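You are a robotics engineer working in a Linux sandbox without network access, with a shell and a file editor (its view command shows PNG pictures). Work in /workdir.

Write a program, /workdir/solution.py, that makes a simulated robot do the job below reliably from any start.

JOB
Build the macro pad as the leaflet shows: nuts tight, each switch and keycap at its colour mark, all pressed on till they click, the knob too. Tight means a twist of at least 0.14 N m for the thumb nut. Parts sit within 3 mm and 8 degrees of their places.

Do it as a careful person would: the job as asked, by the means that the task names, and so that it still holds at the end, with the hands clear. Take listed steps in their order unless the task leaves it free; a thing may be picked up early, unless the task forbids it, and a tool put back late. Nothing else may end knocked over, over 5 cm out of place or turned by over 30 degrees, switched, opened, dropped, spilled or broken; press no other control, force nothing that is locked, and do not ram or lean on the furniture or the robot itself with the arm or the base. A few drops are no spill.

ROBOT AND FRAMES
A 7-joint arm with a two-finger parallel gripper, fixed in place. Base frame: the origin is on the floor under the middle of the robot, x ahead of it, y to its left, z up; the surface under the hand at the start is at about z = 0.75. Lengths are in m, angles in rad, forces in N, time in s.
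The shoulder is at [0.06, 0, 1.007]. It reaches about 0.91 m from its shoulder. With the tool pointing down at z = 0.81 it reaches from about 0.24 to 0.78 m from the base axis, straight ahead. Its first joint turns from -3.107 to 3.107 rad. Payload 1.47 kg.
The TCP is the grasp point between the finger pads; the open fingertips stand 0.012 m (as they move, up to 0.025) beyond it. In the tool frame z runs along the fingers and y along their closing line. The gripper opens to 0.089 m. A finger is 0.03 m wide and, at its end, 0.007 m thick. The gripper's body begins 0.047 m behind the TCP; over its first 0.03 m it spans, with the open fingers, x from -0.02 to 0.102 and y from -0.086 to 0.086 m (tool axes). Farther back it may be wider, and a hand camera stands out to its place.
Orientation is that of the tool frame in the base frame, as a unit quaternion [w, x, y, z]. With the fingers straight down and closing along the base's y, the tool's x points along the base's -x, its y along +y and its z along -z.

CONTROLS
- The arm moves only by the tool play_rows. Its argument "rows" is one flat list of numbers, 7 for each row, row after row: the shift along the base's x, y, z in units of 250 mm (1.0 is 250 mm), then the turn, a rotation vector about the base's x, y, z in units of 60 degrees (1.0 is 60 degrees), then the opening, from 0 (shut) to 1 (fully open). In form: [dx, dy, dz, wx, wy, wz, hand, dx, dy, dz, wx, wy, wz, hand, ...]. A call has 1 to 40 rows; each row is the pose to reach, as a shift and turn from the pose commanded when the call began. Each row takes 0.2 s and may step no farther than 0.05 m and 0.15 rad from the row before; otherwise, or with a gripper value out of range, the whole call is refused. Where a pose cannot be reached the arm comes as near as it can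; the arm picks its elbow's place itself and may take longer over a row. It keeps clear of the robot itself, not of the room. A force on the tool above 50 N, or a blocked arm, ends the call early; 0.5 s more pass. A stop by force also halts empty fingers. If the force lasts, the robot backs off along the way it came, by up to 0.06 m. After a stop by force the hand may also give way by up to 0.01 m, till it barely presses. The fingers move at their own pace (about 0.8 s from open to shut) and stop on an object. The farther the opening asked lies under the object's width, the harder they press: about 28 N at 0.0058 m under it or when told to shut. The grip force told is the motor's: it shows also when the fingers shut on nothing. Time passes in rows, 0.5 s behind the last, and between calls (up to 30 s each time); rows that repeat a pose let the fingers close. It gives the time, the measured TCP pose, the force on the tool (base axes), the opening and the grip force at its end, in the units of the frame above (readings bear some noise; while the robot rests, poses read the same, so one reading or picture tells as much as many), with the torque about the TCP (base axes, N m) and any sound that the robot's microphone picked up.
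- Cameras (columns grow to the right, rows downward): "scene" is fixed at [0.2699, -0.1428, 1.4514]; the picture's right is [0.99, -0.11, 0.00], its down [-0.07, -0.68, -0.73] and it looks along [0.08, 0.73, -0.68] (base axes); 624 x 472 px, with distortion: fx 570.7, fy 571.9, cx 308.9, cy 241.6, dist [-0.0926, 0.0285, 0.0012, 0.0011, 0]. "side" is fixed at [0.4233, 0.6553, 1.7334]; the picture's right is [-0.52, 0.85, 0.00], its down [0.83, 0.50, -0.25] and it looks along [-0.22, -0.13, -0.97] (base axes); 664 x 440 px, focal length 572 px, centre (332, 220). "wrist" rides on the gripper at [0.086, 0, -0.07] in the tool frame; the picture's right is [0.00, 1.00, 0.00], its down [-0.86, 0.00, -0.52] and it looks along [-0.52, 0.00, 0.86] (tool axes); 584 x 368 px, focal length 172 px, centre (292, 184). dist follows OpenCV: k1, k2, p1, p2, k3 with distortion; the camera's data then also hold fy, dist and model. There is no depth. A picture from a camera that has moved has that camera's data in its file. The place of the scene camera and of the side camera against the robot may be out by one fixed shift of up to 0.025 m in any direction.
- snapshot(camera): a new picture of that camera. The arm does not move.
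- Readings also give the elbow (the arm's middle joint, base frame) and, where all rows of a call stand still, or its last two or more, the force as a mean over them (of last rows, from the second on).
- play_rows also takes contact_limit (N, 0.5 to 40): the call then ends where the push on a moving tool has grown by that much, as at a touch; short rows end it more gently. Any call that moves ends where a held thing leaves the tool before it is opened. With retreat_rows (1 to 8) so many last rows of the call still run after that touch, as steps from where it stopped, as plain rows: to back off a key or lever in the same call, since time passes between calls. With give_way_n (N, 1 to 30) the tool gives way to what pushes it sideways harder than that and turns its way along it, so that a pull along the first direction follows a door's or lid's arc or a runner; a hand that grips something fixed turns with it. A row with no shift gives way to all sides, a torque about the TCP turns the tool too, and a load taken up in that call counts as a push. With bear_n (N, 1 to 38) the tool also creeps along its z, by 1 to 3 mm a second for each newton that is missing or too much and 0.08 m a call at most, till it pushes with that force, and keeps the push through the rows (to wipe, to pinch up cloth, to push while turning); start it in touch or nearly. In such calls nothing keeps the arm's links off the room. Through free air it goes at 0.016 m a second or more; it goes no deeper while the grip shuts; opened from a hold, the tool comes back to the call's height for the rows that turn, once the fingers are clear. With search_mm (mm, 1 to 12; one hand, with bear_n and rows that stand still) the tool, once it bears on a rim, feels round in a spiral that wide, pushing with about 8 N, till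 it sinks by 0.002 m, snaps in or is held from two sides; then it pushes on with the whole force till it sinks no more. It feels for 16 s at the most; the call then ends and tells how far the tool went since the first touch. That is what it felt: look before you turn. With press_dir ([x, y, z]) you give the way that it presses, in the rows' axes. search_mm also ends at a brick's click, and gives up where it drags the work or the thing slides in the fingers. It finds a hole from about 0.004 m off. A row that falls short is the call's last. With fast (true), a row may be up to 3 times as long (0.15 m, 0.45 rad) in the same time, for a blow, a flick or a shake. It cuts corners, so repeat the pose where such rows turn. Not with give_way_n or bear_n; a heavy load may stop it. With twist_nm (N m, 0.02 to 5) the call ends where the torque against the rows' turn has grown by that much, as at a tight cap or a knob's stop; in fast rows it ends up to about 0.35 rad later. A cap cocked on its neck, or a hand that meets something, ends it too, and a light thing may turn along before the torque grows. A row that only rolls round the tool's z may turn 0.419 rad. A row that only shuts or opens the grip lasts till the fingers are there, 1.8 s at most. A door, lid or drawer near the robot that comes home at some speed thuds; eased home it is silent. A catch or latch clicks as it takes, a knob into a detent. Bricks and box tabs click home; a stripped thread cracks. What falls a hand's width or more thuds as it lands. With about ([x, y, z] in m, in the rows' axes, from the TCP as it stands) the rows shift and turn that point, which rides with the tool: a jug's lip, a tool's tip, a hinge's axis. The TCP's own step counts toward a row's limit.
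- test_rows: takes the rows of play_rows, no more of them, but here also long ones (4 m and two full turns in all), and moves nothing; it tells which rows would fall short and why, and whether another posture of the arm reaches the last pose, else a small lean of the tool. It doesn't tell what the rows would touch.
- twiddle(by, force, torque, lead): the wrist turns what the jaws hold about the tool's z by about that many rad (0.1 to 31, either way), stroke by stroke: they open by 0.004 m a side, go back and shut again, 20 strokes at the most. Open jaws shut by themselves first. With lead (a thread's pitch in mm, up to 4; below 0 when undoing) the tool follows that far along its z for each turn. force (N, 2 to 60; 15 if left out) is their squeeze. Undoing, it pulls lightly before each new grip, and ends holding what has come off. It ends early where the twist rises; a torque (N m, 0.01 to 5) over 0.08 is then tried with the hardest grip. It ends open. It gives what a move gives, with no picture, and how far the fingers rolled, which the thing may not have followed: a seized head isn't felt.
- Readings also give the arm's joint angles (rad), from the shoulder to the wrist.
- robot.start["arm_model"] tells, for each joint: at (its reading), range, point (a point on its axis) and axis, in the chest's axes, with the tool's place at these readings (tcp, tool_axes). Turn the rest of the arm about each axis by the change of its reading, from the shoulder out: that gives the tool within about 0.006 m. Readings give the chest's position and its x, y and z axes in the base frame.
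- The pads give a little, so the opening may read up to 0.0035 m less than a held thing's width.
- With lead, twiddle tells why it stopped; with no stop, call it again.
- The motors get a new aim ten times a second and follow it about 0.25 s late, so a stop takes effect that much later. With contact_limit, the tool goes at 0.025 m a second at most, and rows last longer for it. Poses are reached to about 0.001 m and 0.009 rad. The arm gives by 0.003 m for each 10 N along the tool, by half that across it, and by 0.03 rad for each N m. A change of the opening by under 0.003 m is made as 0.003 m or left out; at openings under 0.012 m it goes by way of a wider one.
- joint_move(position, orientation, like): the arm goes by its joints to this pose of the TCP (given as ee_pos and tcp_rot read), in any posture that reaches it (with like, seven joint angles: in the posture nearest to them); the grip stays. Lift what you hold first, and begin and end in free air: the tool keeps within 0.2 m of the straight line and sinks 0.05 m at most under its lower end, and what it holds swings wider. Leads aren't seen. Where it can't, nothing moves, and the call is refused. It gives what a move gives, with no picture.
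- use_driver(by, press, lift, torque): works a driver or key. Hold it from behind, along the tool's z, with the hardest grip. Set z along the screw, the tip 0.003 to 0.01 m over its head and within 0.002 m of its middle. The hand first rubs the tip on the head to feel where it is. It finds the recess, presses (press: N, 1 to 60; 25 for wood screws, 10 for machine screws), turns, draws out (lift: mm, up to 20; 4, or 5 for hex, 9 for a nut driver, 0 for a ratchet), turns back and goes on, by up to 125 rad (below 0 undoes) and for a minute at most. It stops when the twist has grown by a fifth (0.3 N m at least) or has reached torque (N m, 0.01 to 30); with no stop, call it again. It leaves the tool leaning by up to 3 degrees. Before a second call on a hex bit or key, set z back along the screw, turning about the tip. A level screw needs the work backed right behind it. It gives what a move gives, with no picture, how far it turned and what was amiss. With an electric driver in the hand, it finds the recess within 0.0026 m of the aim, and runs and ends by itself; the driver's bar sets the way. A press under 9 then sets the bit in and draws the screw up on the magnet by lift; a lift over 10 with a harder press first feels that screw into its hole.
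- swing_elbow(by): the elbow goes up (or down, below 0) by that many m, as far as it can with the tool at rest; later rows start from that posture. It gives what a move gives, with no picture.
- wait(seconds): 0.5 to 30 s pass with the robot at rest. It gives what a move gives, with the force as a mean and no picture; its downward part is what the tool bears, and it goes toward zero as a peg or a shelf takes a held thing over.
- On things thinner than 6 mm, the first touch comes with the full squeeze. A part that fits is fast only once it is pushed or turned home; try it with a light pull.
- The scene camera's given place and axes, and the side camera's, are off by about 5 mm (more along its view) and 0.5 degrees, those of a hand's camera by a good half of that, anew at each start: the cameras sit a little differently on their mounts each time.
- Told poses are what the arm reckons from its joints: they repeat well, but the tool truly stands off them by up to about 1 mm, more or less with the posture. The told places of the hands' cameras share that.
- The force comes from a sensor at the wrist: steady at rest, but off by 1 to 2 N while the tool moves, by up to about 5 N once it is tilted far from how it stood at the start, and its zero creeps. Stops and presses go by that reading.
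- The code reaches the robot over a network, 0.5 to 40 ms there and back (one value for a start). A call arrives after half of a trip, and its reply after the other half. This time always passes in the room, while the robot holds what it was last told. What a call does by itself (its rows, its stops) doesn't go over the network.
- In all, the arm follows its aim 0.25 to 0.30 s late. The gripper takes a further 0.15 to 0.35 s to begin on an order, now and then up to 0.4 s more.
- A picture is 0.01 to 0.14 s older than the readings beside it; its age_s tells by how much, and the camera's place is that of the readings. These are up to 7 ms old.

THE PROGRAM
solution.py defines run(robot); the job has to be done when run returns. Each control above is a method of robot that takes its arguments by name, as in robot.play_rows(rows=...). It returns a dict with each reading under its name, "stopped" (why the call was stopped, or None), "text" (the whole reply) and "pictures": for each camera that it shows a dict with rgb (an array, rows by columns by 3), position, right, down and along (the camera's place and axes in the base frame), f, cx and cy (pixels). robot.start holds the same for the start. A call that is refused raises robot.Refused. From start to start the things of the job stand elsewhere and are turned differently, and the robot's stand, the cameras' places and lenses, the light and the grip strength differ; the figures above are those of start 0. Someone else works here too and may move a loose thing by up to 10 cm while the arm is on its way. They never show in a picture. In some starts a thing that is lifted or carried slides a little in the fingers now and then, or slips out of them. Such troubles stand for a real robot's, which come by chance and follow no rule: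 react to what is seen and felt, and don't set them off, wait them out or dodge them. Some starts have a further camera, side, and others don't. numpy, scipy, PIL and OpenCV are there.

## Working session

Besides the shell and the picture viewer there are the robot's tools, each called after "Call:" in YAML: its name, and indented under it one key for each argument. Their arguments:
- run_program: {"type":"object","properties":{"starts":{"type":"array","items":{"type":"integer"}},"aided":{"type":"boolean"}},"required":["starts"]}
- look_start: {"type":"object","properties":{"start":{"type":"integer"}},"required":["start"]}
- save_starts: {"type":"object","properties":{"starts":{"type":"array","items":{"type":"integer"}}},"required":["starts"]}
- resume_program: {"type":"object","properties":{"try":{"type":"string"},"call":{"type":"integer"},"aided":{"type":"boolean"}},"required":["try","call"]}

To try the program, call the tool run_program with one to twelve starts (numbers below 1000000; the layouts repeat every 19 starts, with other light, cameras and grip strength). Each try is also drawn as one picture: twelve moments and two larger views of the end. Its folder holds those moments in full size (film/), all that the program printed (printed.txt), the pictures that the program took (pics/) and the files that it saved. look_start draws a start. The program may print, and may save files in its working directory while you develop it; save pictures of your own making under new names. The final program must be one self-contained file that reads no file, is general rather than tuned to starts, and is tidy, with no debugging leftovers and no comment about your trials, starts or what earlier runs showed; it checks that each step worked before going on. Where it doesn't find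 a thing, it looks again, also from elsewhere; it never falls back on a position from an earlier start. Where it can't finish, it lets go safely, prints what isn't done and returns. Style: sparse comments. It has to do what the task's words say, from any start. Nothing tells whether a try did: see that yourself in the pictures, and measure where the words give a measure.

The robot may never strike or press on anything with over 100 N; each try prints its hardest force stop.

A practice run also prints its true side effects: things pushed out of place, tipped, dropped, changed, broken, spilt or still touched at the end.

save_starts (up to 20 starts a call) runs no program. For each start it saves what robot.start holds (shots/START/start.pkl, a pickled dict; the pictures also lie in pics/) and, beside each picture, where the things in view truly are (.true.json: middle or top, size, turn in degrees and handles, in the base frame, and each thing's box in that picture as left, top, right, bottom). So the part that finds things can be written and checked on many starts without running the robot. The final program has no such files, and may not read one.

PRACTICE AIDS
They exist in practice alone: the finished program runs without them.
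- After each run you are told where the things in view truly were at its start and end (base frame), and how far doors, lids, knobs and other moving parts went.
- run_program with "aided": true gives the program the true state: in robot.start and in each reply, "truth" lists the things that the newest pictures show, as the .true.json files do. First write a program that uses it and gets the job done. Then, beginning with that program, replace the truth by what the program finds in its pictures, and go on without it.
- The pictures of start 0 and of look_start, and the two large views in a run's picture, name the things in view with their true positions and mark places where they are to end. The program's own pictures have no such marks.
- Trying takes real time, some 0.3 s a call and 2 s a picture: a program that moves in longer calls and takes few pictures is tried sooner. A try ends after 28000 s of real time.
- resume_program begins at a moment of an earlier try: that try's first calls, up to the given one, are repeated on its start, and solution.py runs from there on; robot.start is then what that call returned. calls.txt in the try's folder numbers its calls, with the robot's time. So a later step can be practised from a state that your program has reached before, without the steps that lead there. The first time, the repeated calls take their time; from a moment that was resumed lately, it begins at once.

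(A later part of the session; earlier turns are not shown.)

View /workdir/v/m_side0.png

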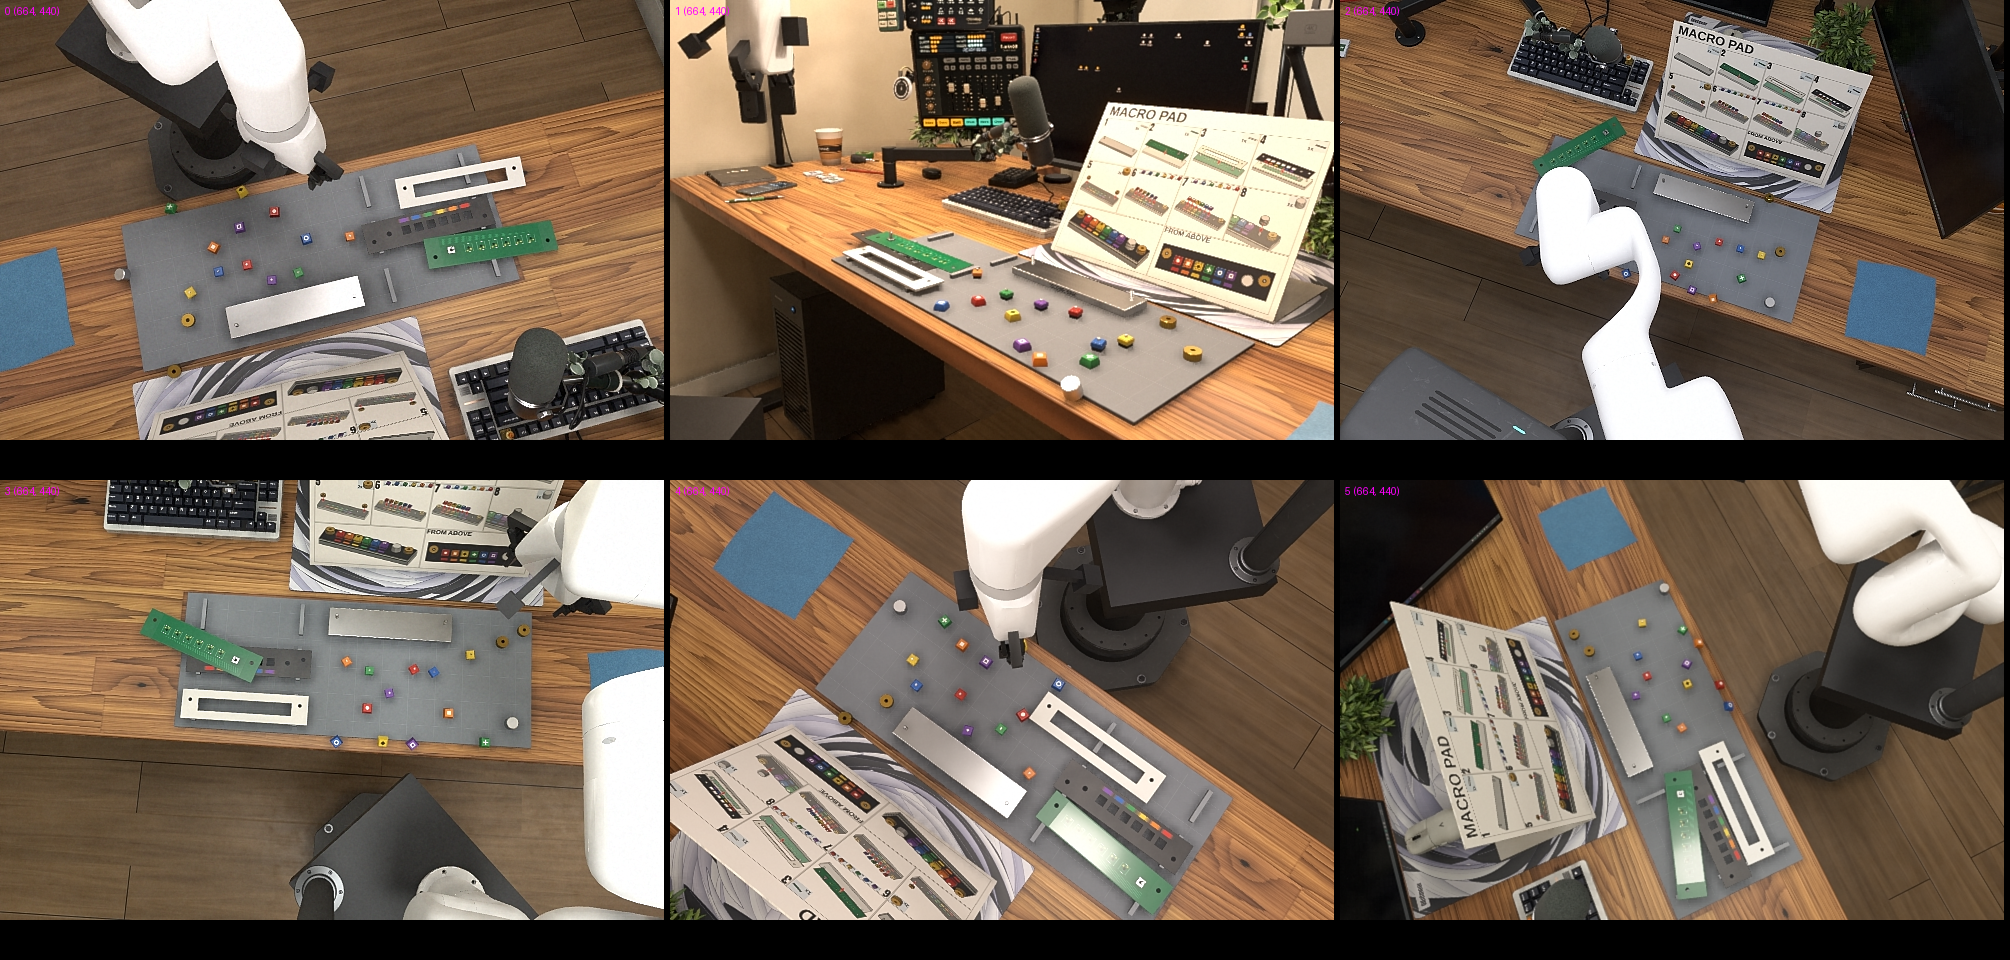

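View /workdir/v/m_scene0.png

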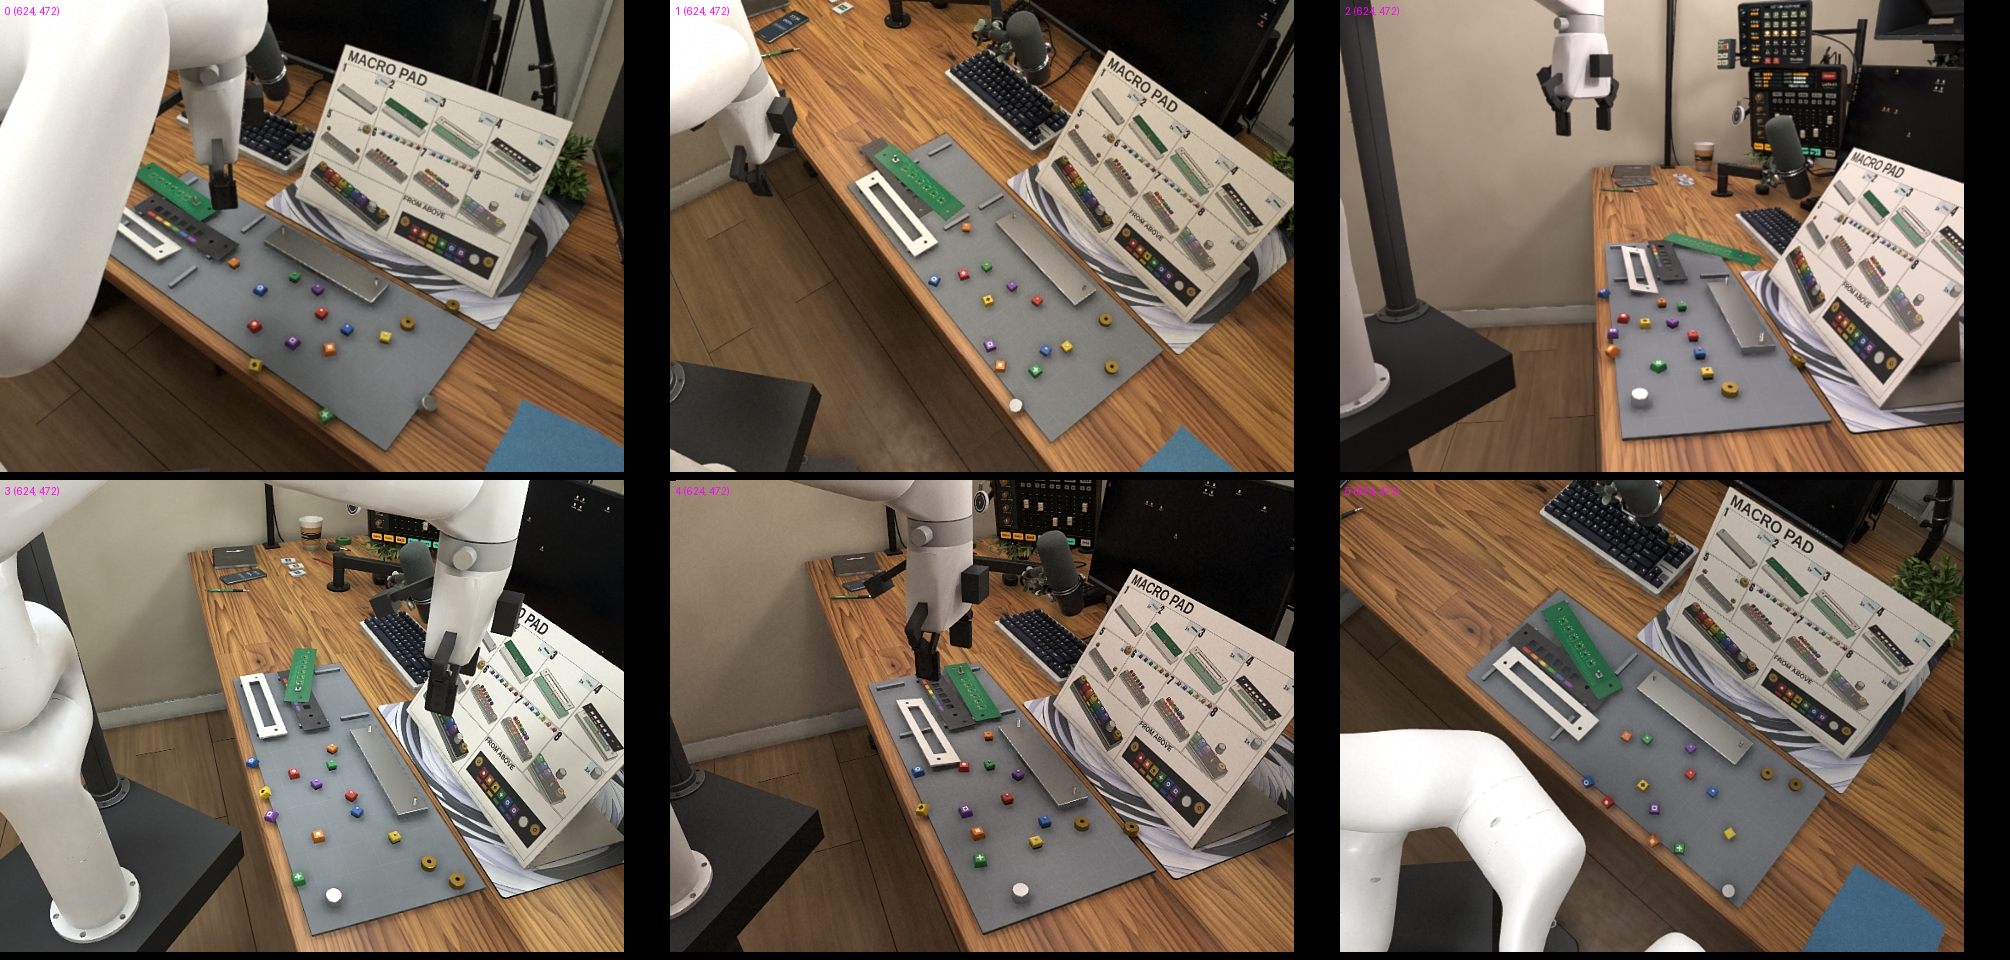

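View /workdir/v/m_side1.png

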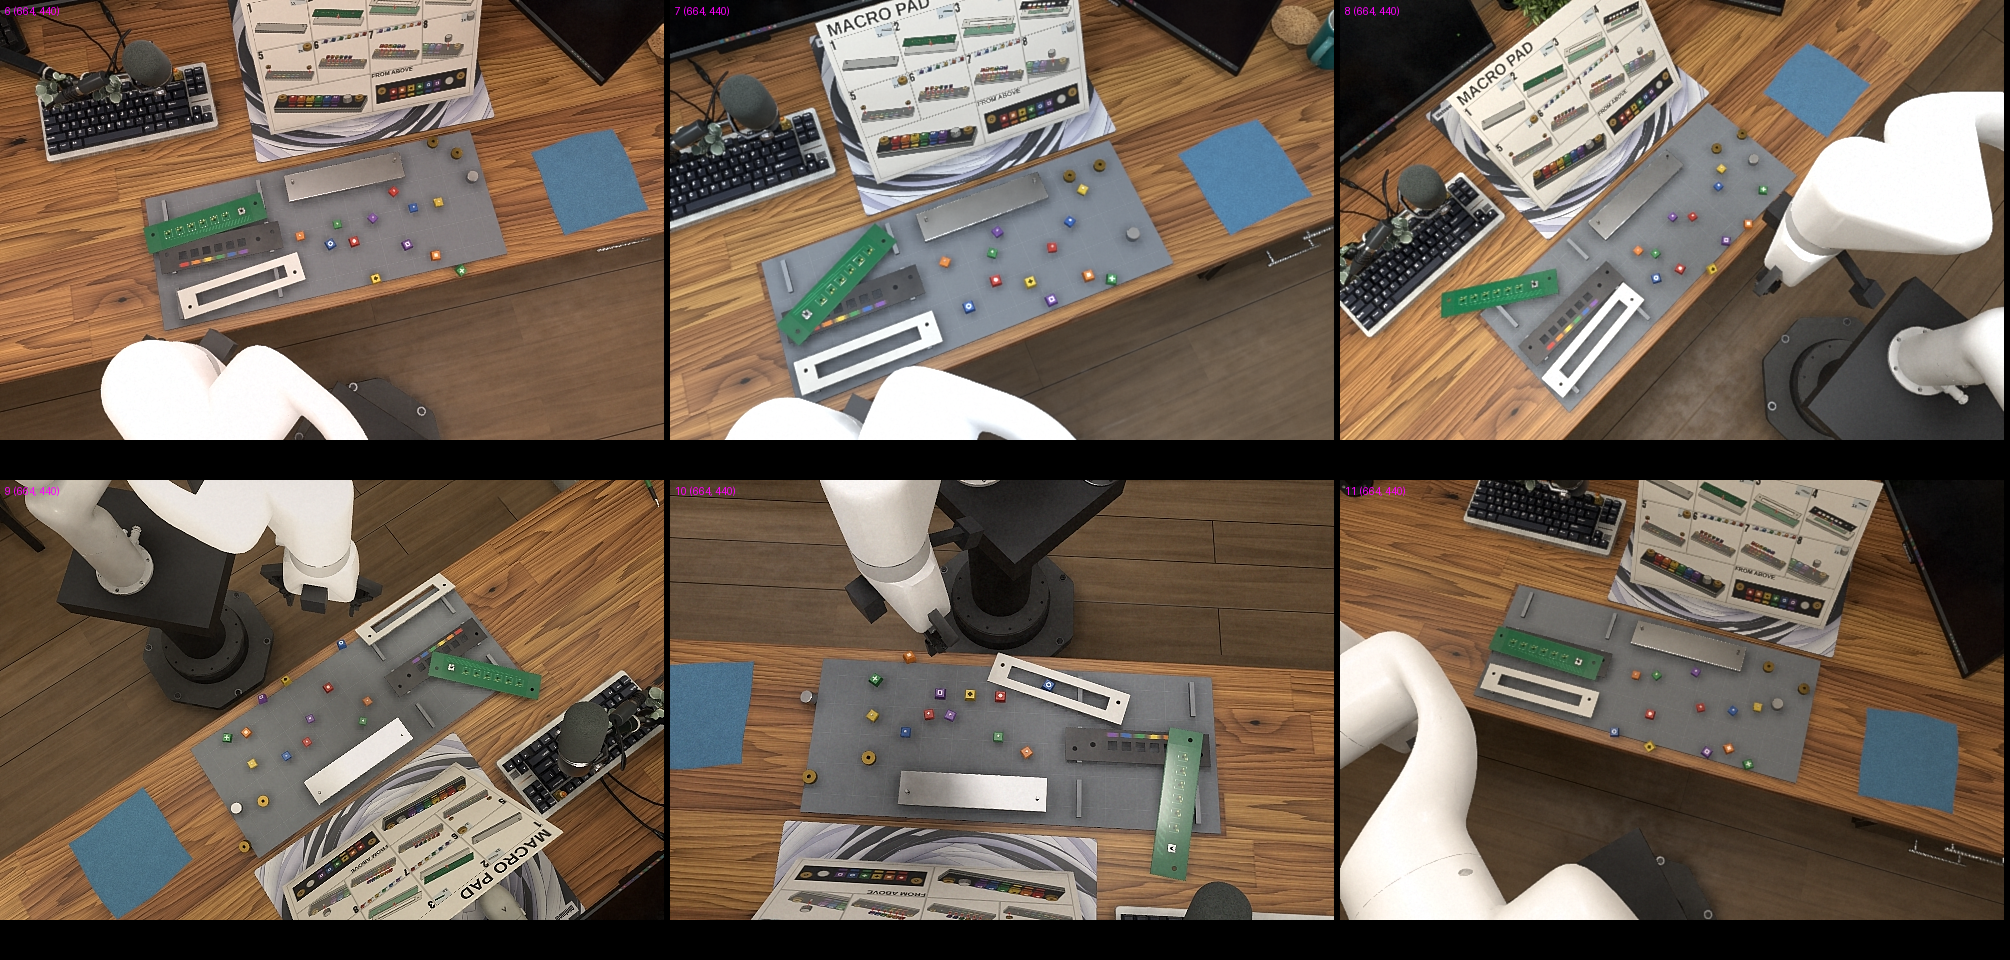

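View /workdir/v/m_side2.png

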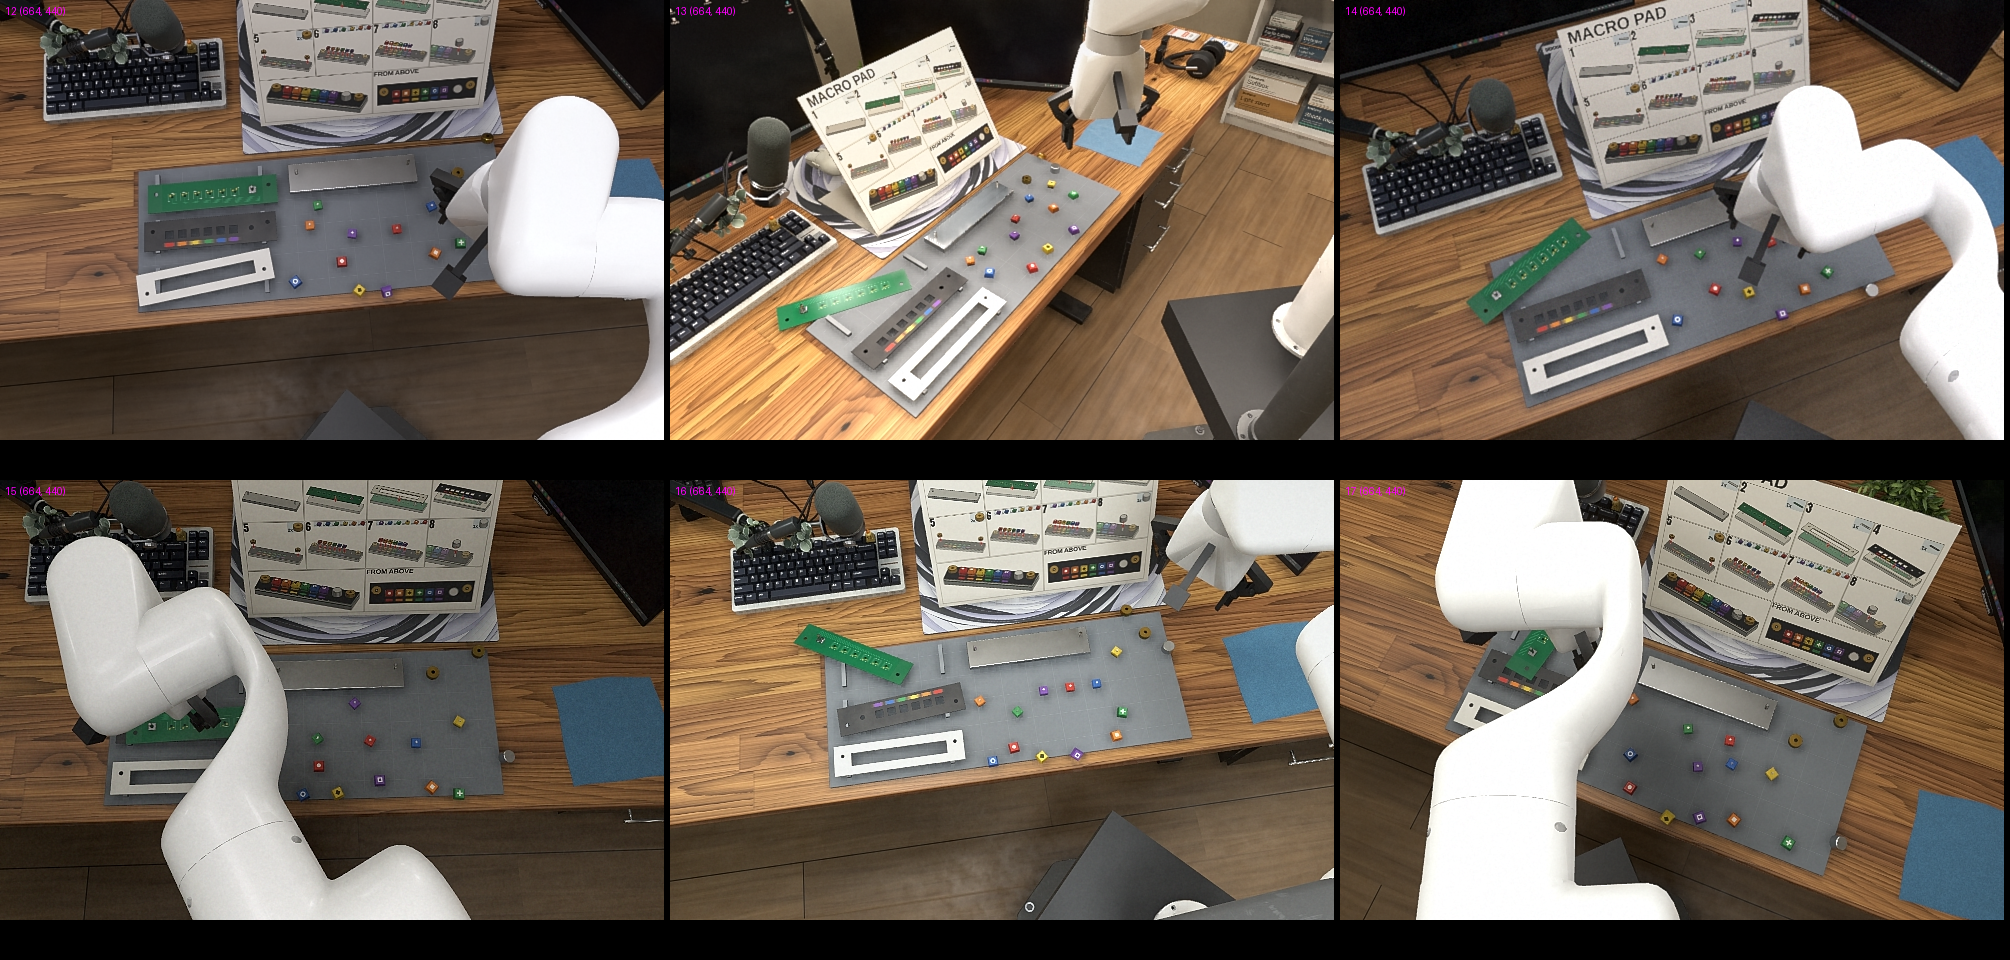

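```bash
cd /workdir; python3 -c "
import json,glob
names={}
for i in range(19):
    T={}
    for c in ['scene','side','wrist']:
        for t in json.load(open(f'shots/{i}/pics/000_{c}.true.json'))['things']:
            T[(t['name'],tuple(t['centre']) if 'centre' in t else 0)]=t
    print(i,len(T))
    for t in T.values():
        names[t['name']]=t['size']
        if t['size'][0]>0.1: print('   ',t['name'],t['centre'],t['yaw'],t['tilt'],t['foot_top_z'])
    print('    tilted:',[(t['name'],t['tilt'],t['centre'][2]) for t in T.values() if t['size'][0]<0.1 and t['tilt']>1])
print(names)
"
```

```text
0 16
    circuit board [0.084, 0.786, 0.774] -50.0 2 [0.761, 0.786]
    spacer frame [0.01, 0.687, 0.763] 132.0 12 [0.756, 0.771]
    switch plate [0.109, 0.675, 0.765] -45.0 0 [0.764, 0.766]
    tilted: [('thumb nut', 6, 0.76), ('yellow keycap', 25, 0.759), ('green keycap', 17, 0.759)]
1 16
    circuit board [0.253, 0.667, 0.773] 143.0 4 [0.756, 0.789]
    spacer frame [0.225, 0.579, 0.766] -45.0 0 [0.764, 0.768]
    switch plate [0.21, 0.674, 0.764] 134.0 4 [0.756, 0.772]
    tilted: []
2 16
    circuit board [0.185, 0.764, 0.77] 7.0 6 [0.75, 0.791]
    spacer frame [0.13, 0.563, 0.763] -45.0 12 [0.756, 0.771]
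    switch plate [0.145, 0.64, 0.765] -45.0 0 [0.764, 0.766]
    tilted: [('thumb nut', 26, 0.76), ('orange keycap', 29, 0.761), ('blue keycap', 17, 0.759)]
3 16
    circuit board [0.027, 0.651, 0.775] -66.0 0 [0.766, 0.785]
    spacer frame [0.013, 0.508, 0.766] -45.0 0 [0.764, 0.768]
    switch plate [0.074, 0.569, 0.765] -45.0 0 [0.764, 0.766]
    tilted: [('yellow keycap', 33, 0.76), ('blue keycap', 16, 0.759)]
4 16
    circuit board [0.255, 0.619, 0.773] 131.0 0 [0.764, 0.783]
    spacer frame [0.235, 0.455, 0.764] 135.0 8 [0.756, 0.773]
    switch plate [0.215, 0.569, 0.765] -45.0 0 [0.764, 0.766]
    tilted: [('thumb nut', 7, 0.76), ('yellow keycap', 22, 0.76)]
5 16
    circuit board [0.328, 0.604, 0.775] -63.0 1 [0.764, 0.786]
    spacer frame [0.258, 0.514, 0.766] 134.0 0 [0.764, 0.768]
    switch plate [0.286, 0.569, 0.765] -45.0 0 [0.764, 0.766]
    tilted: [('red keycap', 23, 0.759), ('orange keycap', 22, 0.759), ('blue keycap', 29, 0.76)]
6 16
    circuit board [0.274, 0.586, 0.775] -40.0 2 [0.764, 0.785]
    spacer frame [0.213, 0.459, 0.766] 141.0 0 [0.764, 0.768]
    switch plate [0.251, 0.534, 0.765] -45.0 0 [0.764, 0.766]
    tilted: [('green keycap', 15, 0.759)]
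7 16
    circuit board [0.237, 0.61, 0.775] 165.0 2 [0.763, 0.787]
    spacer frame [0.154, 0.508, 0.766] -45.0 0 [0.764, 0.768]
    switch plate [0.216, 0.569, 0.765] -45.0 0 [0.764, 0.766]
    tilted: []
8 16
    circuit board [0.739, 0.474, 0.769] -124.0 12 [0.75, 0.788]
    spacer frame [0.538, 0.405, 0.766] 95.0 0 [0.764, 0.768]
    switch plate [0.605, 0.4, 0.765] -90.0 0 [0.764, 0.766]
    tilted: [('yellow keycap', 21, 0.759)]
9 16
    circuit board [0.167, 0.816, 0.774] -92.0 1 [0.762, 0.786]
    spacer frame [0.048, 0.63, 0.763] -44.0 21 [0.75, 0.775]
    switch plate [0.145, 0.711, 0.765] -45.0 0 [0.764, 0.766]
    tilted: [('thumb nut', 20, 0.759), ('yellow keycap', 22, 0.759), ('blue keycap', 20, 0.759)]
10 16
    circuit board [0.269, 0.708, 0.771] 37.0 6 [0.75, 0.793]
    spacer frame [0.277, 0.446, 0.764] 118.0 3 [0.756, 0.773]
    switch plate [0.251, 0.605, 0.765] -45.0 0 [0.764, 0.766]
    tilted: [('orange keycap', 18, 0.759)]
11 16
    circuit board [0.163, 0.61, 0.775] -47.0 0 [0.766, 0.785]
    spacer frame [0.119, 0.543, 0.766] -45.0 0 [0.764, 0.768]
    switch plate [0.18, 0.605, 0.765] -45.0 0 [0.764, 0.766]
    tilted: [('yellow keycap', 19, 0.759)]
12 16
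    circuit board [0.269, 0.615, 0.773] -45.0 0 [0.764, 0.783]
    spacer frame [0.15, 0.52, 0.766] 142.0 0 [0.764, 0.768]
    switch plate [0.215, 0.569, 0.765] -45.0 0 [0.764, 0.766]
    tilted: [('thumb nut', 28, 0.76)]
13 16
    circuit board [0.238, 0.797, 0.765] 106.0 0 [0.756, 0.775]
    spacer frame [0.119, 0.614, 0.766] -45.0 0 [0.764, 0.768]
    switch plate [0.18, 0.675, 0.765] -45.0 0 [0.764, 0.766]
    tilted: [('thumb nut', 34, 0.761)]
14 16
    circuit board [0.2, 0.644, 0.772] 159.0 3 [0.756, 0.788]
    spacer frame [0.119, 0.472, 0.766] -45.0 0 [0.764, 0.768]
    switch plate [0.18, 0.534, 0.765] -45.0 0 [0.764, 0.766]
    tilted: []
15 16
    circuit board [0.194, 0.522, 0.775] 137.0 0 [0.766, 0.785]
    spacer frame [0.119, 0.472, 0.766] -45.0 0 [0.764, 0.768]
    switch plate [0.18, 0.534, 0.765] -45.0 0 [0.764, 0.766]
    tilted: []
16 16
    circuit board [0.111, 0.779, 0.771] 104.0 14 [0.75, 0.791]
    spacer frame [0.013, 0.578, 0.766] -45.0 0 [0.764, 0.768]
    switch plate [0.078, 0.63, 0.765] 140.0 0 [0.764, 0.766]
    tilted: [('thumb nut', 7, 0.76)]
17 16
    circuit board [0.201, 0.606, 0.769] -143.0 4 [0.75, 0.787]
    spacer frame [0.083, 0.437, 0.766] -45.0 0 [0.764, 0.768]
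    switch plate [0.144, 0.498, 0.765] -45.0 0 [0.764, 0.766]
    tilted: [('yellow keycap', 29, 0.76)]
18 16
    circuit board [0.212, 0.81, 0.773] 149.0 3 [0.756, 0.789]
    spacer frame [0.154, 0.649, 0.766] -45.0 0 [0.764, 0.768]
    switch plate [0.22, 0.703, 0.765] -47.0 0 [0.764, 0.766]
    tilted: [('thumb nut', 8, 0.761)]
{'circuit board': [0.232, 0.054, 0.019], 'spacer frame': [0.232, 0.054, 0.004], 'switch plate': [0.232, 0.054, 0.002], 'thumb nut': [0.022, 0.022, 0.011], 'red key switch': [0.016, 0.016, 0.016], 'orange key switch': [0.016, 0.016, 0.016], 'yellow key switch': [0.016, 0.016, 0.016], 'green key switch': [0.016, 0.016, 0.016], 'blue key switch': [0.016, 0.016, 0.016], 'purple key switch': [0.016, 0.016, 0.016], 'red keycap': [0.018, 0.018, 0.011], 'orange keycap': [0.018, 0.018, 0.011], 'yellow keycap': [0.018, 0.018, 0.011], 'green keycap': [0.018, 0.018, 0.011], 'blue keycap': [0.018, 0.018, 0.011]}
```

```bash
cd /workdir; cat > solution.py <<'EOF'
import numpy as np, pickle, os, sys, time
from scipy.spatial.transform import Rotation as Rot

def q2R(q): return Rot.from_quat([q[1],q[2],q[3],q[0]]).as_matrix()
def down(yaw, pitch=0.0):
    R=np.array([[np.cos(yaw),np.sin(yaw),0],[np.sin(yaw),-np.cos(yaw),0],[0,0,-1.]])
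    return R@Rot.from_rotvec([0,pitch,0]).as_matrix()
class Arm:
    def __init__(s,robot):
        s.r=robot; s.last=robot.start; s.p=np.array(s.last['ee_pos']); s.R=q2R(s.last['tcp_rot']); s.h=1.0; s.log=[]
    def go(s,p,R,h=None,step=0.04,**kw):
        h=s.h if h is None else h
        d=np.array(p)-s.p; w=Rot.from_matrix(R@s.R.T).as_rotvec()
        n=int(max(1,np.ceil(np.linalg.norm(d)/step),np.ceil(np.linalg.norm(w)/0.14)))
        rows=[]
        for i in range(1,n+1): rows+=list(d*i/n/0.25)+list(w*i/n/(np.pi/3))+[h]
        t=time.time()
        s.last=s.r.play_rows(rows=[float(x) for x in rows],**kw)
        s.p=np.array(p,float); s.R=R; s.h=h
        e=np.array(s.last['ee_pos'])-s.p
        print('go',n,'err mm',np.round(e*1000,1),'rot',np.round(Rot.from_matrix(q2R(s.last['tcp_rot'])@R.T).as_rotvec(),4),s.last['stopped'],s.last['contact_force'],s.last['joint angles'],'t',s.last['time'],round(time.time()-t,2),list(s.last.get('pictures',{})))
        return s.last
    def snap(s,c='wrist'):
        t=time.time()
        r=s.r.snapshot(camera=c); s.log.append(r); print('snap',len(s.log)-1,round(time.time()-t,2),r.get('time'),r.get('ee_pos')); return r
def run(robot):
    print(os.getcwd(), os.path.exists('/workdir/shots'), sys.version, os.cpu_count())
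    a=Arm(robot)
    print(robot.start.get('truth'))
    R=down(np.radians(225))
    u=np.array([.7071,-.7071,0]); v=np.array([.7071,.7071,0])
    c=np.array([0.215,0.569,0])
    def at(x,y,z): return c+u*x+v*y+[0,0,z]
    a.go(at(0.3,-0.02,1.0),R); print(a.last['text']); r=a.snap(); print(r['text'], r.keys())
    a.go(at(0.15,0.0,1.0),R); a.snap(); a.snap('scene'); a.snap('side')
    a.go(at(0.0,0.0,1.0),R); a.snap()
    a.go(at(0.0,0.1,0.82),R); a.snap()
    a.go(at(0.0,0.06,0.80),R); a.snap()
    a.go(at(0.0,0.0,0.80),R); a.snap()
    a.go(at(0.07,0.06,0.80),R); a.snap()
    a.go(at(0.07,0.12,0.81),R); a.snap()
    a.go(at(0.16,0.10,0.81),R); a.snap()
    a.go(at(0.25,0.10,0.81),R); a.snap()
    a.go(at(0.33,0.10,0.81),R); a.snap()
    a.go(at(0.25,0.05,0.80),R); a.snap()
    a.go(at(0.2,0.0,0.80),R); a.snap()
    a.go(at(0.3,0.0,0.80),R); a.snap()
    a.go(at(0.4,0.0,0.80),R); a.snap()
    a.go(at(0.45,0.08,0.80),R); a.snap()
    a.go(at(0.25,0.1,0.95),R); a.snap()
    a.go(at(0.25,0.1,0.97),down(np.radians(225),-0.5)); a.snap()
    pickle.dump(a.log,open('log.pkl','wb'))
EOF
```

```text
(no output)
```

Call:
run_program:
  starts: [12]
  aided: true

```text
start 12: the program ran to its end; ended at 23 s after 38 calls; force stops 0; side effects: none; picture: runs/002_start12/film.png
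truly, at the start (base frame, m): circuit board middle [0.269, 0.615, 0.773], turned -45.0 degrees; spacer frame middle [0.15, 0.52, 0.766], turned 142.0 degrees; switch plate middle [0.215, 0.569, 0.765], turned -45.0 degrees; thumb nut middle [0.583, 0.299, 0.761], turned 148.0 degrees; thumb nut middle [0.677, 0.298, 0.76], turned 150.0 degrees; red key switch middle [0.428, 0.32, 0.764], turned -132.0 degrees; orange key switch middle [0.336, 0.442, 0.764], turned -45.0 degrees; yellow key switch middle [0.513, 0.265, 0.764], turned -45.0 degrees; green key switch middle [0.373, 0.456, 0.764], turned 52.0 degrees; blue key switch middle [0.501, 0.298, 0.764], turned 65.0 degrees; purple key switch middle [0.372, 0.375, 0.764], turned 125.0 degrees; red keycap middle [0.322, 0.357, 0.761], turned -45.0 degrees; orange keycap middle [0.438, 0.241, 0.761], turned 100.0 degrees; yellow keycap middle [0.302, 0.302, 0.761], turned 3.0 degrees; green keycap middle [0.481, 0.218, 0.761], turned -139.0 degrees; blue keycap middle [0.243, 0.396, 0.761], turned 168.0 degrees
truly, at the end (base frame, m): circuit board middle [0.269, 0.615, 0.773], turned -45.0 degrees; spacer frame middle [0.15, 0.52, 0.766], turned 142.0 degrees; switch plate middle [0.215, 0.569, 0.765], turned -45.0 degrees; thumb nut middle [0.583, 0.299, 0.761], turned 148.0 degrees; thumb nut middle [0.677, 0.298, 0.76], turned 150.0 degrees; red key switch middle [0.428, 0.32, 0.764], turned -132.0 degrees; orange key switch middle [0.336, 0.442, 0.764], turned -45.0 degrees; yellow key switch middle [0.513, 0.265, 0.764], turned -45.0 degrees; green key switch middle [0.373, 0.456, 0.764], turned 52.0 degrees; blue key switch middle [0.501, 0.298, 0.764], turned 65.0 degrees; purple key switch middle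 [0.372, 0.375, 0.764], turned 125.0 degrees; red keycap middle [0.322, 0.357, 0.761], turned -45.0 degrees; orange keycap middle [0.438, 0.241, 0.761], turned 100.0 degrees; yellow keycap middle [0.302, 0.302, 0.761], turned 3.0 degrees; green keycap middle [0.481, 0.218, 0.761], turned -139.0 degrees; blue keycap middle [0.243, 0.396, 0.761], turned 168.0 degrees
5 None None
go 2 err mm [  42.  -181.7  178.3] rot [ 0.0089 -0.0006 -0.0103] None [0.5, -0.1, -0.3] [2.883, -0.684, -1.503, 1.894, -0.7, 1.358, -2.346] t 7.0 0.3 []
snap 6 0.28 None None
go 2 err mm [  40.9 -181.4  178.4] rot [ 0.0078 -0.0032 -0.004 ] None [-0.2, 0.0, 0.3] [2.649, -0.71, -1.26, 2.105, -0.693, 1.347, -2.269] t 7.9 0.27 []
snap 7 0.34 None None
go 3 err mm [  41.6 -181.6  177.6] rot [ 0.0037  0.0015 -0.004 ] None [0.4, 0.0, 0.0] [2.693, -0.745, -1.426, 1.939, -0.749, 1.393, -2.447] t 9.1 0.37 []
snap 8 0.28 None None
go 2 err mm [  41.9 -181.3  177.8] rot [ 0.0029  0.0034 -0.0058] None [0.1, 0.3, 0.0] [2.957, -0.764, -1.628, 1.667, -0.766, 1.459, -2.512] t 10.1 0.32 []
snap 9 0.42 None None
go 3 err mm [  41.5 -181.5  178.2] rot [ 0.0071 -0.0014 -0.0058] None [0.3, -0.1, 0.1] [2.676, -0.777, -1.525, 1.772, -0.782, 1.456, -2.644] t 11.4 0.36 []
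snap 10 0.27 None None
go 3 err mm [  41.2 -181.8  177.9] rot [ 0.0071 -0.0014 -0.004 ] None [-0.2, -0.1, -0.1] [2.559, -0.822, -1.539, 1.716, -0.822, 1.489, -2.808] t 12.6 0.33 []
snap 11 0.28 None None
go 2 err mm [  41.5 -181.6  177.9] rot [ 0.0063  0.0004 -0.004 ] None [0.2, 0.0, 0.1] [2.519, -0.864, -1.588, 1.606, -0.86, 1.529, -2.962] t 13.6 0.32 []
snap 12 0.27 None None
go 3 err mm [  41.5 -181.6  178.1] rot [ 0.0031 -0.0074 -0.0058] None [-0.1, 0.1, 0.4] [2.327, -0.813, -1.396, 1.936, -0.81, 1.438, -2.784] t 14.7 0.34 []
snap 13 0.27 None None
go 2 err mm [  41.3 -181.8  177.9] rot [ 0.0041 -0.0048 -0.0058] None [0.1, -0.1, -0.3] [2.161, -0.822, -1.201, 2.15, -0.766, 1.414, -2.67] t 15.7 0.3 []
snap 14 0.42 None None
go 3 err mm [  41.4 -182.1  177.5] rot [ 0.0082  0.0012 -0.0032] None [-0.1, 0.1, 0.0] [2.082, -0.887, -1.279, 2.046, -0.84, 1.473, -2.868] t 16.9 0.36 []
snap 15 0.28 None None
go 3 err mm [  41.3 -182.   177.8] rot [ 0.0071 -0.0014 -0.0032] None [-0.1, 0.2, -0.1] [2.086, -0.939, -1.388, 1.868, -0.913, 1.534, -3.063] t 18.1 0.39 []
snap 16 0.43 None None
go 3 err mm [  41.2 -181.8  177.9] rot [ 0.0082  0.0012 -0.0058] None [0.1, 0.2, 0.3] [2.519, -1.332, -1.248, 1.407, -1.368, 1.915, -3.063] t 19.2 0.43 []
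snap 17 0.38 None None
go 7 err mm [  41.4 -181.7  178. ] rot [ 0.0026 -0.0011 -0.0077] None [-0.2, 0.0, -0.7] [2.847, -1.03, -1.155, 1.241, -1.124, 2.084, -2.737] t 21.2 0.57 []
snap 18 0.54 None None
go 4 err mm [  41.  -181.2  178.3] rot [ 0.0043  0.0013 -0.0069] None [0.4, -0.4, 0.2] [2.485, -1.269, -0.894, 1.819, -1.33, 1.681, -2.595] t 22.6 0.43 []
snap 19 0.77 None None
```

```bash
cd /workdir; ls runs runs/*; head -c 5000 runs/002_start12/printed.txt | cut -c1-600; head -20 runs/002_start12/calls.txt
```

```text
runs:
002_start12

runs/002_start12:
calls.txt
film
film.png
log.pkl
pics
printed.txt
solution.py
/workdir/runs/002_start12 True 3.13.15 (main, Aug  5 2026, 12:25:43) [GCC 15.3.0] 2
[{'name': 'circuit board', 'centre': [0.269, 0.615, 0.773], 'size': [0.232, 0.054, 0.019], 'yaw': -45.0, 'tilt': 0, 'foot_top_z': [0.764, 0.783]}, {'name': 'spacer frame', 'centre': [0.15, 0.52, 0.766], 'size': [0.232, 0.054, 0.004], 'yaw': 142.0, 'tilt': 0, 'foot_top_z': [0.764, 0.768]}, {'name': 'switch plate', 'centre': [0.215, 0.569, 0.765], 'size': [0.232, 0.054, 0.002], 'yaw': -45.0, 'tilt': 0, 'foot_top_z': [0.764, 0.766]}, {'name': 'thumb nut', 'centre': [0.583, 0.299, 0.761], 'size': [0.022, 0.022, 0.011], 'yaw': 148.0, 'tilt': 0, 'foot_top_z': [0.756, 0.767]}, {'name': 'thumb nut', '
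go 6 err mm [ 0.  -0.  -0.1] rot [ 0.0008 -0.0018 -0.0014] None [0.2, -0.2, -0.3] [2.628, -0.805, -1.419, 1.826, -0.796, 1.501, -2.581] t 3.0 0.83 []
time: 3.0
ee_pos: [0.413, 0.3427, 0.9999]
tcp_rot: [0.001, -0.382, 0.924, 0.0]
contact_force: [0.2, -0.2, -0.3]
torque: [0.02, 0.04, 0.0]
opening: 0.0889
gripper_force: 0.1
joint angles: [2.628, -0.805, -1.419, 1.826, -0.796, 1.501, -2.581]
elbow: [0.265, -0.0561, 1.2159]
joints allow a turn about the tool's z of: [6.109, -0.524]
chest position: [0.0001, 0.0001, 1.0071]
chest axes: [[1.0, 0.0001, 0.0], [-0.0001, 1.0, 0.0], [0.0, 0.0, 1.0]]
snap 0 0.42 None None
taken dict_keys(['stopped', 'text', 'taken', 'truth', 'pictures'])
go 4 err mm [ 4.9 -6.4 -0.6] rot [-0.0008  0.0018 -0.004 ] None [0.0, 0.4, 0.0] [3.061, -0.749, -1.59, 1.676, -0.752, 1.482, -2.375] t 4.4 0.4 []
snap 1 0.29 None None
snap 2 0.4 None None
snap 3 0.3 None None
go 4 err mm [ 110.3 -111.3    0.9] rot [ 0.0018  0.0008 -0.0014] None [-0.4, 0.4, -0.1] [3.063, -0.702, -1.623, 1.679, -0.705, 1.452, -2.403] t 5.2 0.24 []
snap 4 0.24 None None
go 6 err mm [  41.6 -181.2  178.6] rot [ 0.0018  0.0008 -0.0014] None [0.0, 0.0, 0.1] [3.068, -0.707, -1.63, 1.677, -0.71, 1.45, -2.405] t 6.0 0.26 []
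snap 5 0.25 None None
go 2 err mm [  42.  -181.7  178.3] rot [ 0.0089 -0.0006 -0.0103] None [0.5, -0.1, -0.3] [2.883, -0.684, -1.503, 1.894, -0.7, 1.358, -2.346] t 7.0 0.3 []
snap 6 0.28 None None
go 2 err mm [  40.9 -181.4  178.4] rot [ 0.0078 -0.0032 -0.004 ] None [-0.2, 0.0, 0.3] [2.649, -0.71, -1.26, 2.105, -0.693, 1.347, -2.269] t 7.9 0.27 []
snap 7 0.34 None None
go 3 err mm [  41.6 -181.6  177.6] rot [ 0.0037  0.0015 -0.004 ] None [0.4, 0.0, 0.0] [2.693, -0.745, -1.426, 1.939, -0.749, 1.393, -2.447] t 9.1 0.37 []
snap 8 0.28 None None
go 2 err mm [  41.9 -181.3  177.8] rot [ 0.0029  0.0034 -0.0058] None [0.1, 0.3, 0.0] [2.957, -0.764, -1.628, 1.667, -0.766, 1.459, -2.512] t 10.1 0.32 []
snap 9 0.42 None None
go 3 err mm [  41.5 -181.5  178.2] rot [ 0.0071 -0.0014 -0.0058] None [0.3, -0.1, 0.1] [2.676, -0.777, -1.525, 1.772, -0.782, 1.456, -2.644] t 11.4 0.36 []
snap 10 0.27 None None
go 3 err mm [  41.2 -181.8  177.9] rot [ 0.0071 -0.0014 -0.004 ] None [-0.2, -0.1, -0.1] [2.559, -0.822, -1.539, 1.716, -0.822, 1.489, -2.808] t 12.6 0.33 []
snap 11 0.28 None None
go 2 err mm [  41.5 -181.6  177.9] rot [ 0.0063  0.0004 -0.004 ] None [0.2, 0.0, 0.1] [2.519, -0.864, -1.588, 1.606, -0.86, 1.529, -2.962] t 13.6 0.32 []
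snap 12 0.27 None None
go 3 err mm [  41.5 -181.6  178.1] rot [ 0.0031 -0.0074 -0.0058] None [-0.1, 0.1, 0.4] [2.327, -0.
1 3.0 s play_rows
2 3.0 s snapshot
3 4.4 s play_rows
4 4.4 s snapshot
5 4.4 s snapshot
6 4.5 s snapshot
7 5.2 s play_rows
8 5.2 s snapshot
9 6.0 s play_rows
10 6.0 s snapshot
11 7.0 s play_rows
12 7.0 s snapshot
13 7.9 s play_rows
14 8.0 s snapshot
15 9.1 s play_rows
16 9.1 s snapshot
17 10.1 s play_rows
18 10.1 s snapshot
19 11.4 s play_rows
20 11.4 s snapshot
```

```bash
cd /workdir; mkdir -p dev; cat > dev/arm0.py <<'EOF'
import numpy as np, pickle, os, sys, time
from scipy.spatial.transform import Rotation as Rot

def q2R(q): return Rot.from_quat([q[1],q[2],q[3],q[0]]).as_matrix()
def down(yaw, pitch=0.0):
    R=np.array([[np.cos(yaw),np.sin(yaw),0],[np.sin(yaw),-np.cos(yaw),0],[0,0,-1.]])
    return R@Rot.from_rotvec([0,pitch,0]).as_matrix()
class Arm:
    def __init__(s,robot):
        s.r=robot; s.last=robot.start; s.p=np.array(s.last['ee_pos']); s.R=q2R(s.last['tcp_rot']); s.h=1.0; s.log=[]; s.quiet=False
    def go(s,p,R=None,h=None,step=0.04,hold=0,**kw):
        R=s.R if R is None else R
        h=s.h if h is None else h
        d=np.array(p)-s.p; w=Rot.from_matrix(R@s.R.T).as_rotvec()
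        n=int(max(1,np.ceil(np.linalg.norm(d)/step),np.ceil(np.linalg.norm(w)/0.14)))
        rows=[]
        for i in list(range(1,n+1))+[n]*hold: rows+=list(d*i/n/0.25)+list(w*i/n/(np.pi/3))+[h]
        t=time.time()
        s.last=s.r.play_rows(rows=[float(x) for x in rows],**kw)
        s.p=np.array(p,float); s.R=R; s.h=h
        e=np.array(s.last['ee_pos'])-s.p
        if not s.quiet: print('go',n,'e',np.round(e*1000,1),np.round(Rot.from_matrix(q2R(s.last['tcp_rot'])@R.T).as_rotvec(),3),s.last['stopped'],s.last['contact_force'],'o',s.last['opening'],s.last['gripper_force'],'t',s.last['time'])
        if s.last['stopped'] or np.linalg.norm(e)>0.005: s.p=np.array(s.last['ee_pos'])
        return s.last
    def snap(s,c='wrist'):
        r=s.r.snapshot(camera=c); r['state']={k:v for k,v in s.last.items() if k!='pictures'}; s.log.append(r); return r
    def save(s): pickle.dump(s.log,open('log.pkl','wb'))
EOF
cat > solution.py <<'EOF'
import sys; sys.path.insert(0,'/workdir/dev')
from arm0 import *
def run(robot):
    a=Arm(robot)
    R=down(np.radians(135))
    u=np.array([.7071,-.7071,0]); v=np.array([.7071,.7071,0])
    c=np.array([0.215,0.569,0])
    def at(x,y,z): return c+u*x+v*y+[0,0,z]
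    for P in [(0.3,0,1.0),(0.15,0,1.0),(0,0,1.0),(0,0.07,.81),(0.07,0.07,.81),(0.14,0.07,.81),(0.14,0,.795),(0.07,0,.795),(0,0,.795),(0,-0.07,.795),(0.1,-0.07,.8),
       (0.15,0.08,.8),(0.22,0.08,.8),(0.3,0.08,.8),(0.4,0.08,.8),(0.5,0.08,.81),(0.5,0.0,.81),(0.4,0,.8),(0.33,0,.8),(0.26,0,.8),(0.2,0,.8),(0.26,-0.07,.8),(0.4,-0.07,.8),(0.55,-0.05,0.81),(0.3,0.05,0.9)]:
        a.go(at(*P),R); a.snap(); print(a.last['joint angles'])
    a.snap('scene'); a.snap('side')
    a.save()
EOF
```

```text
(no output)
```

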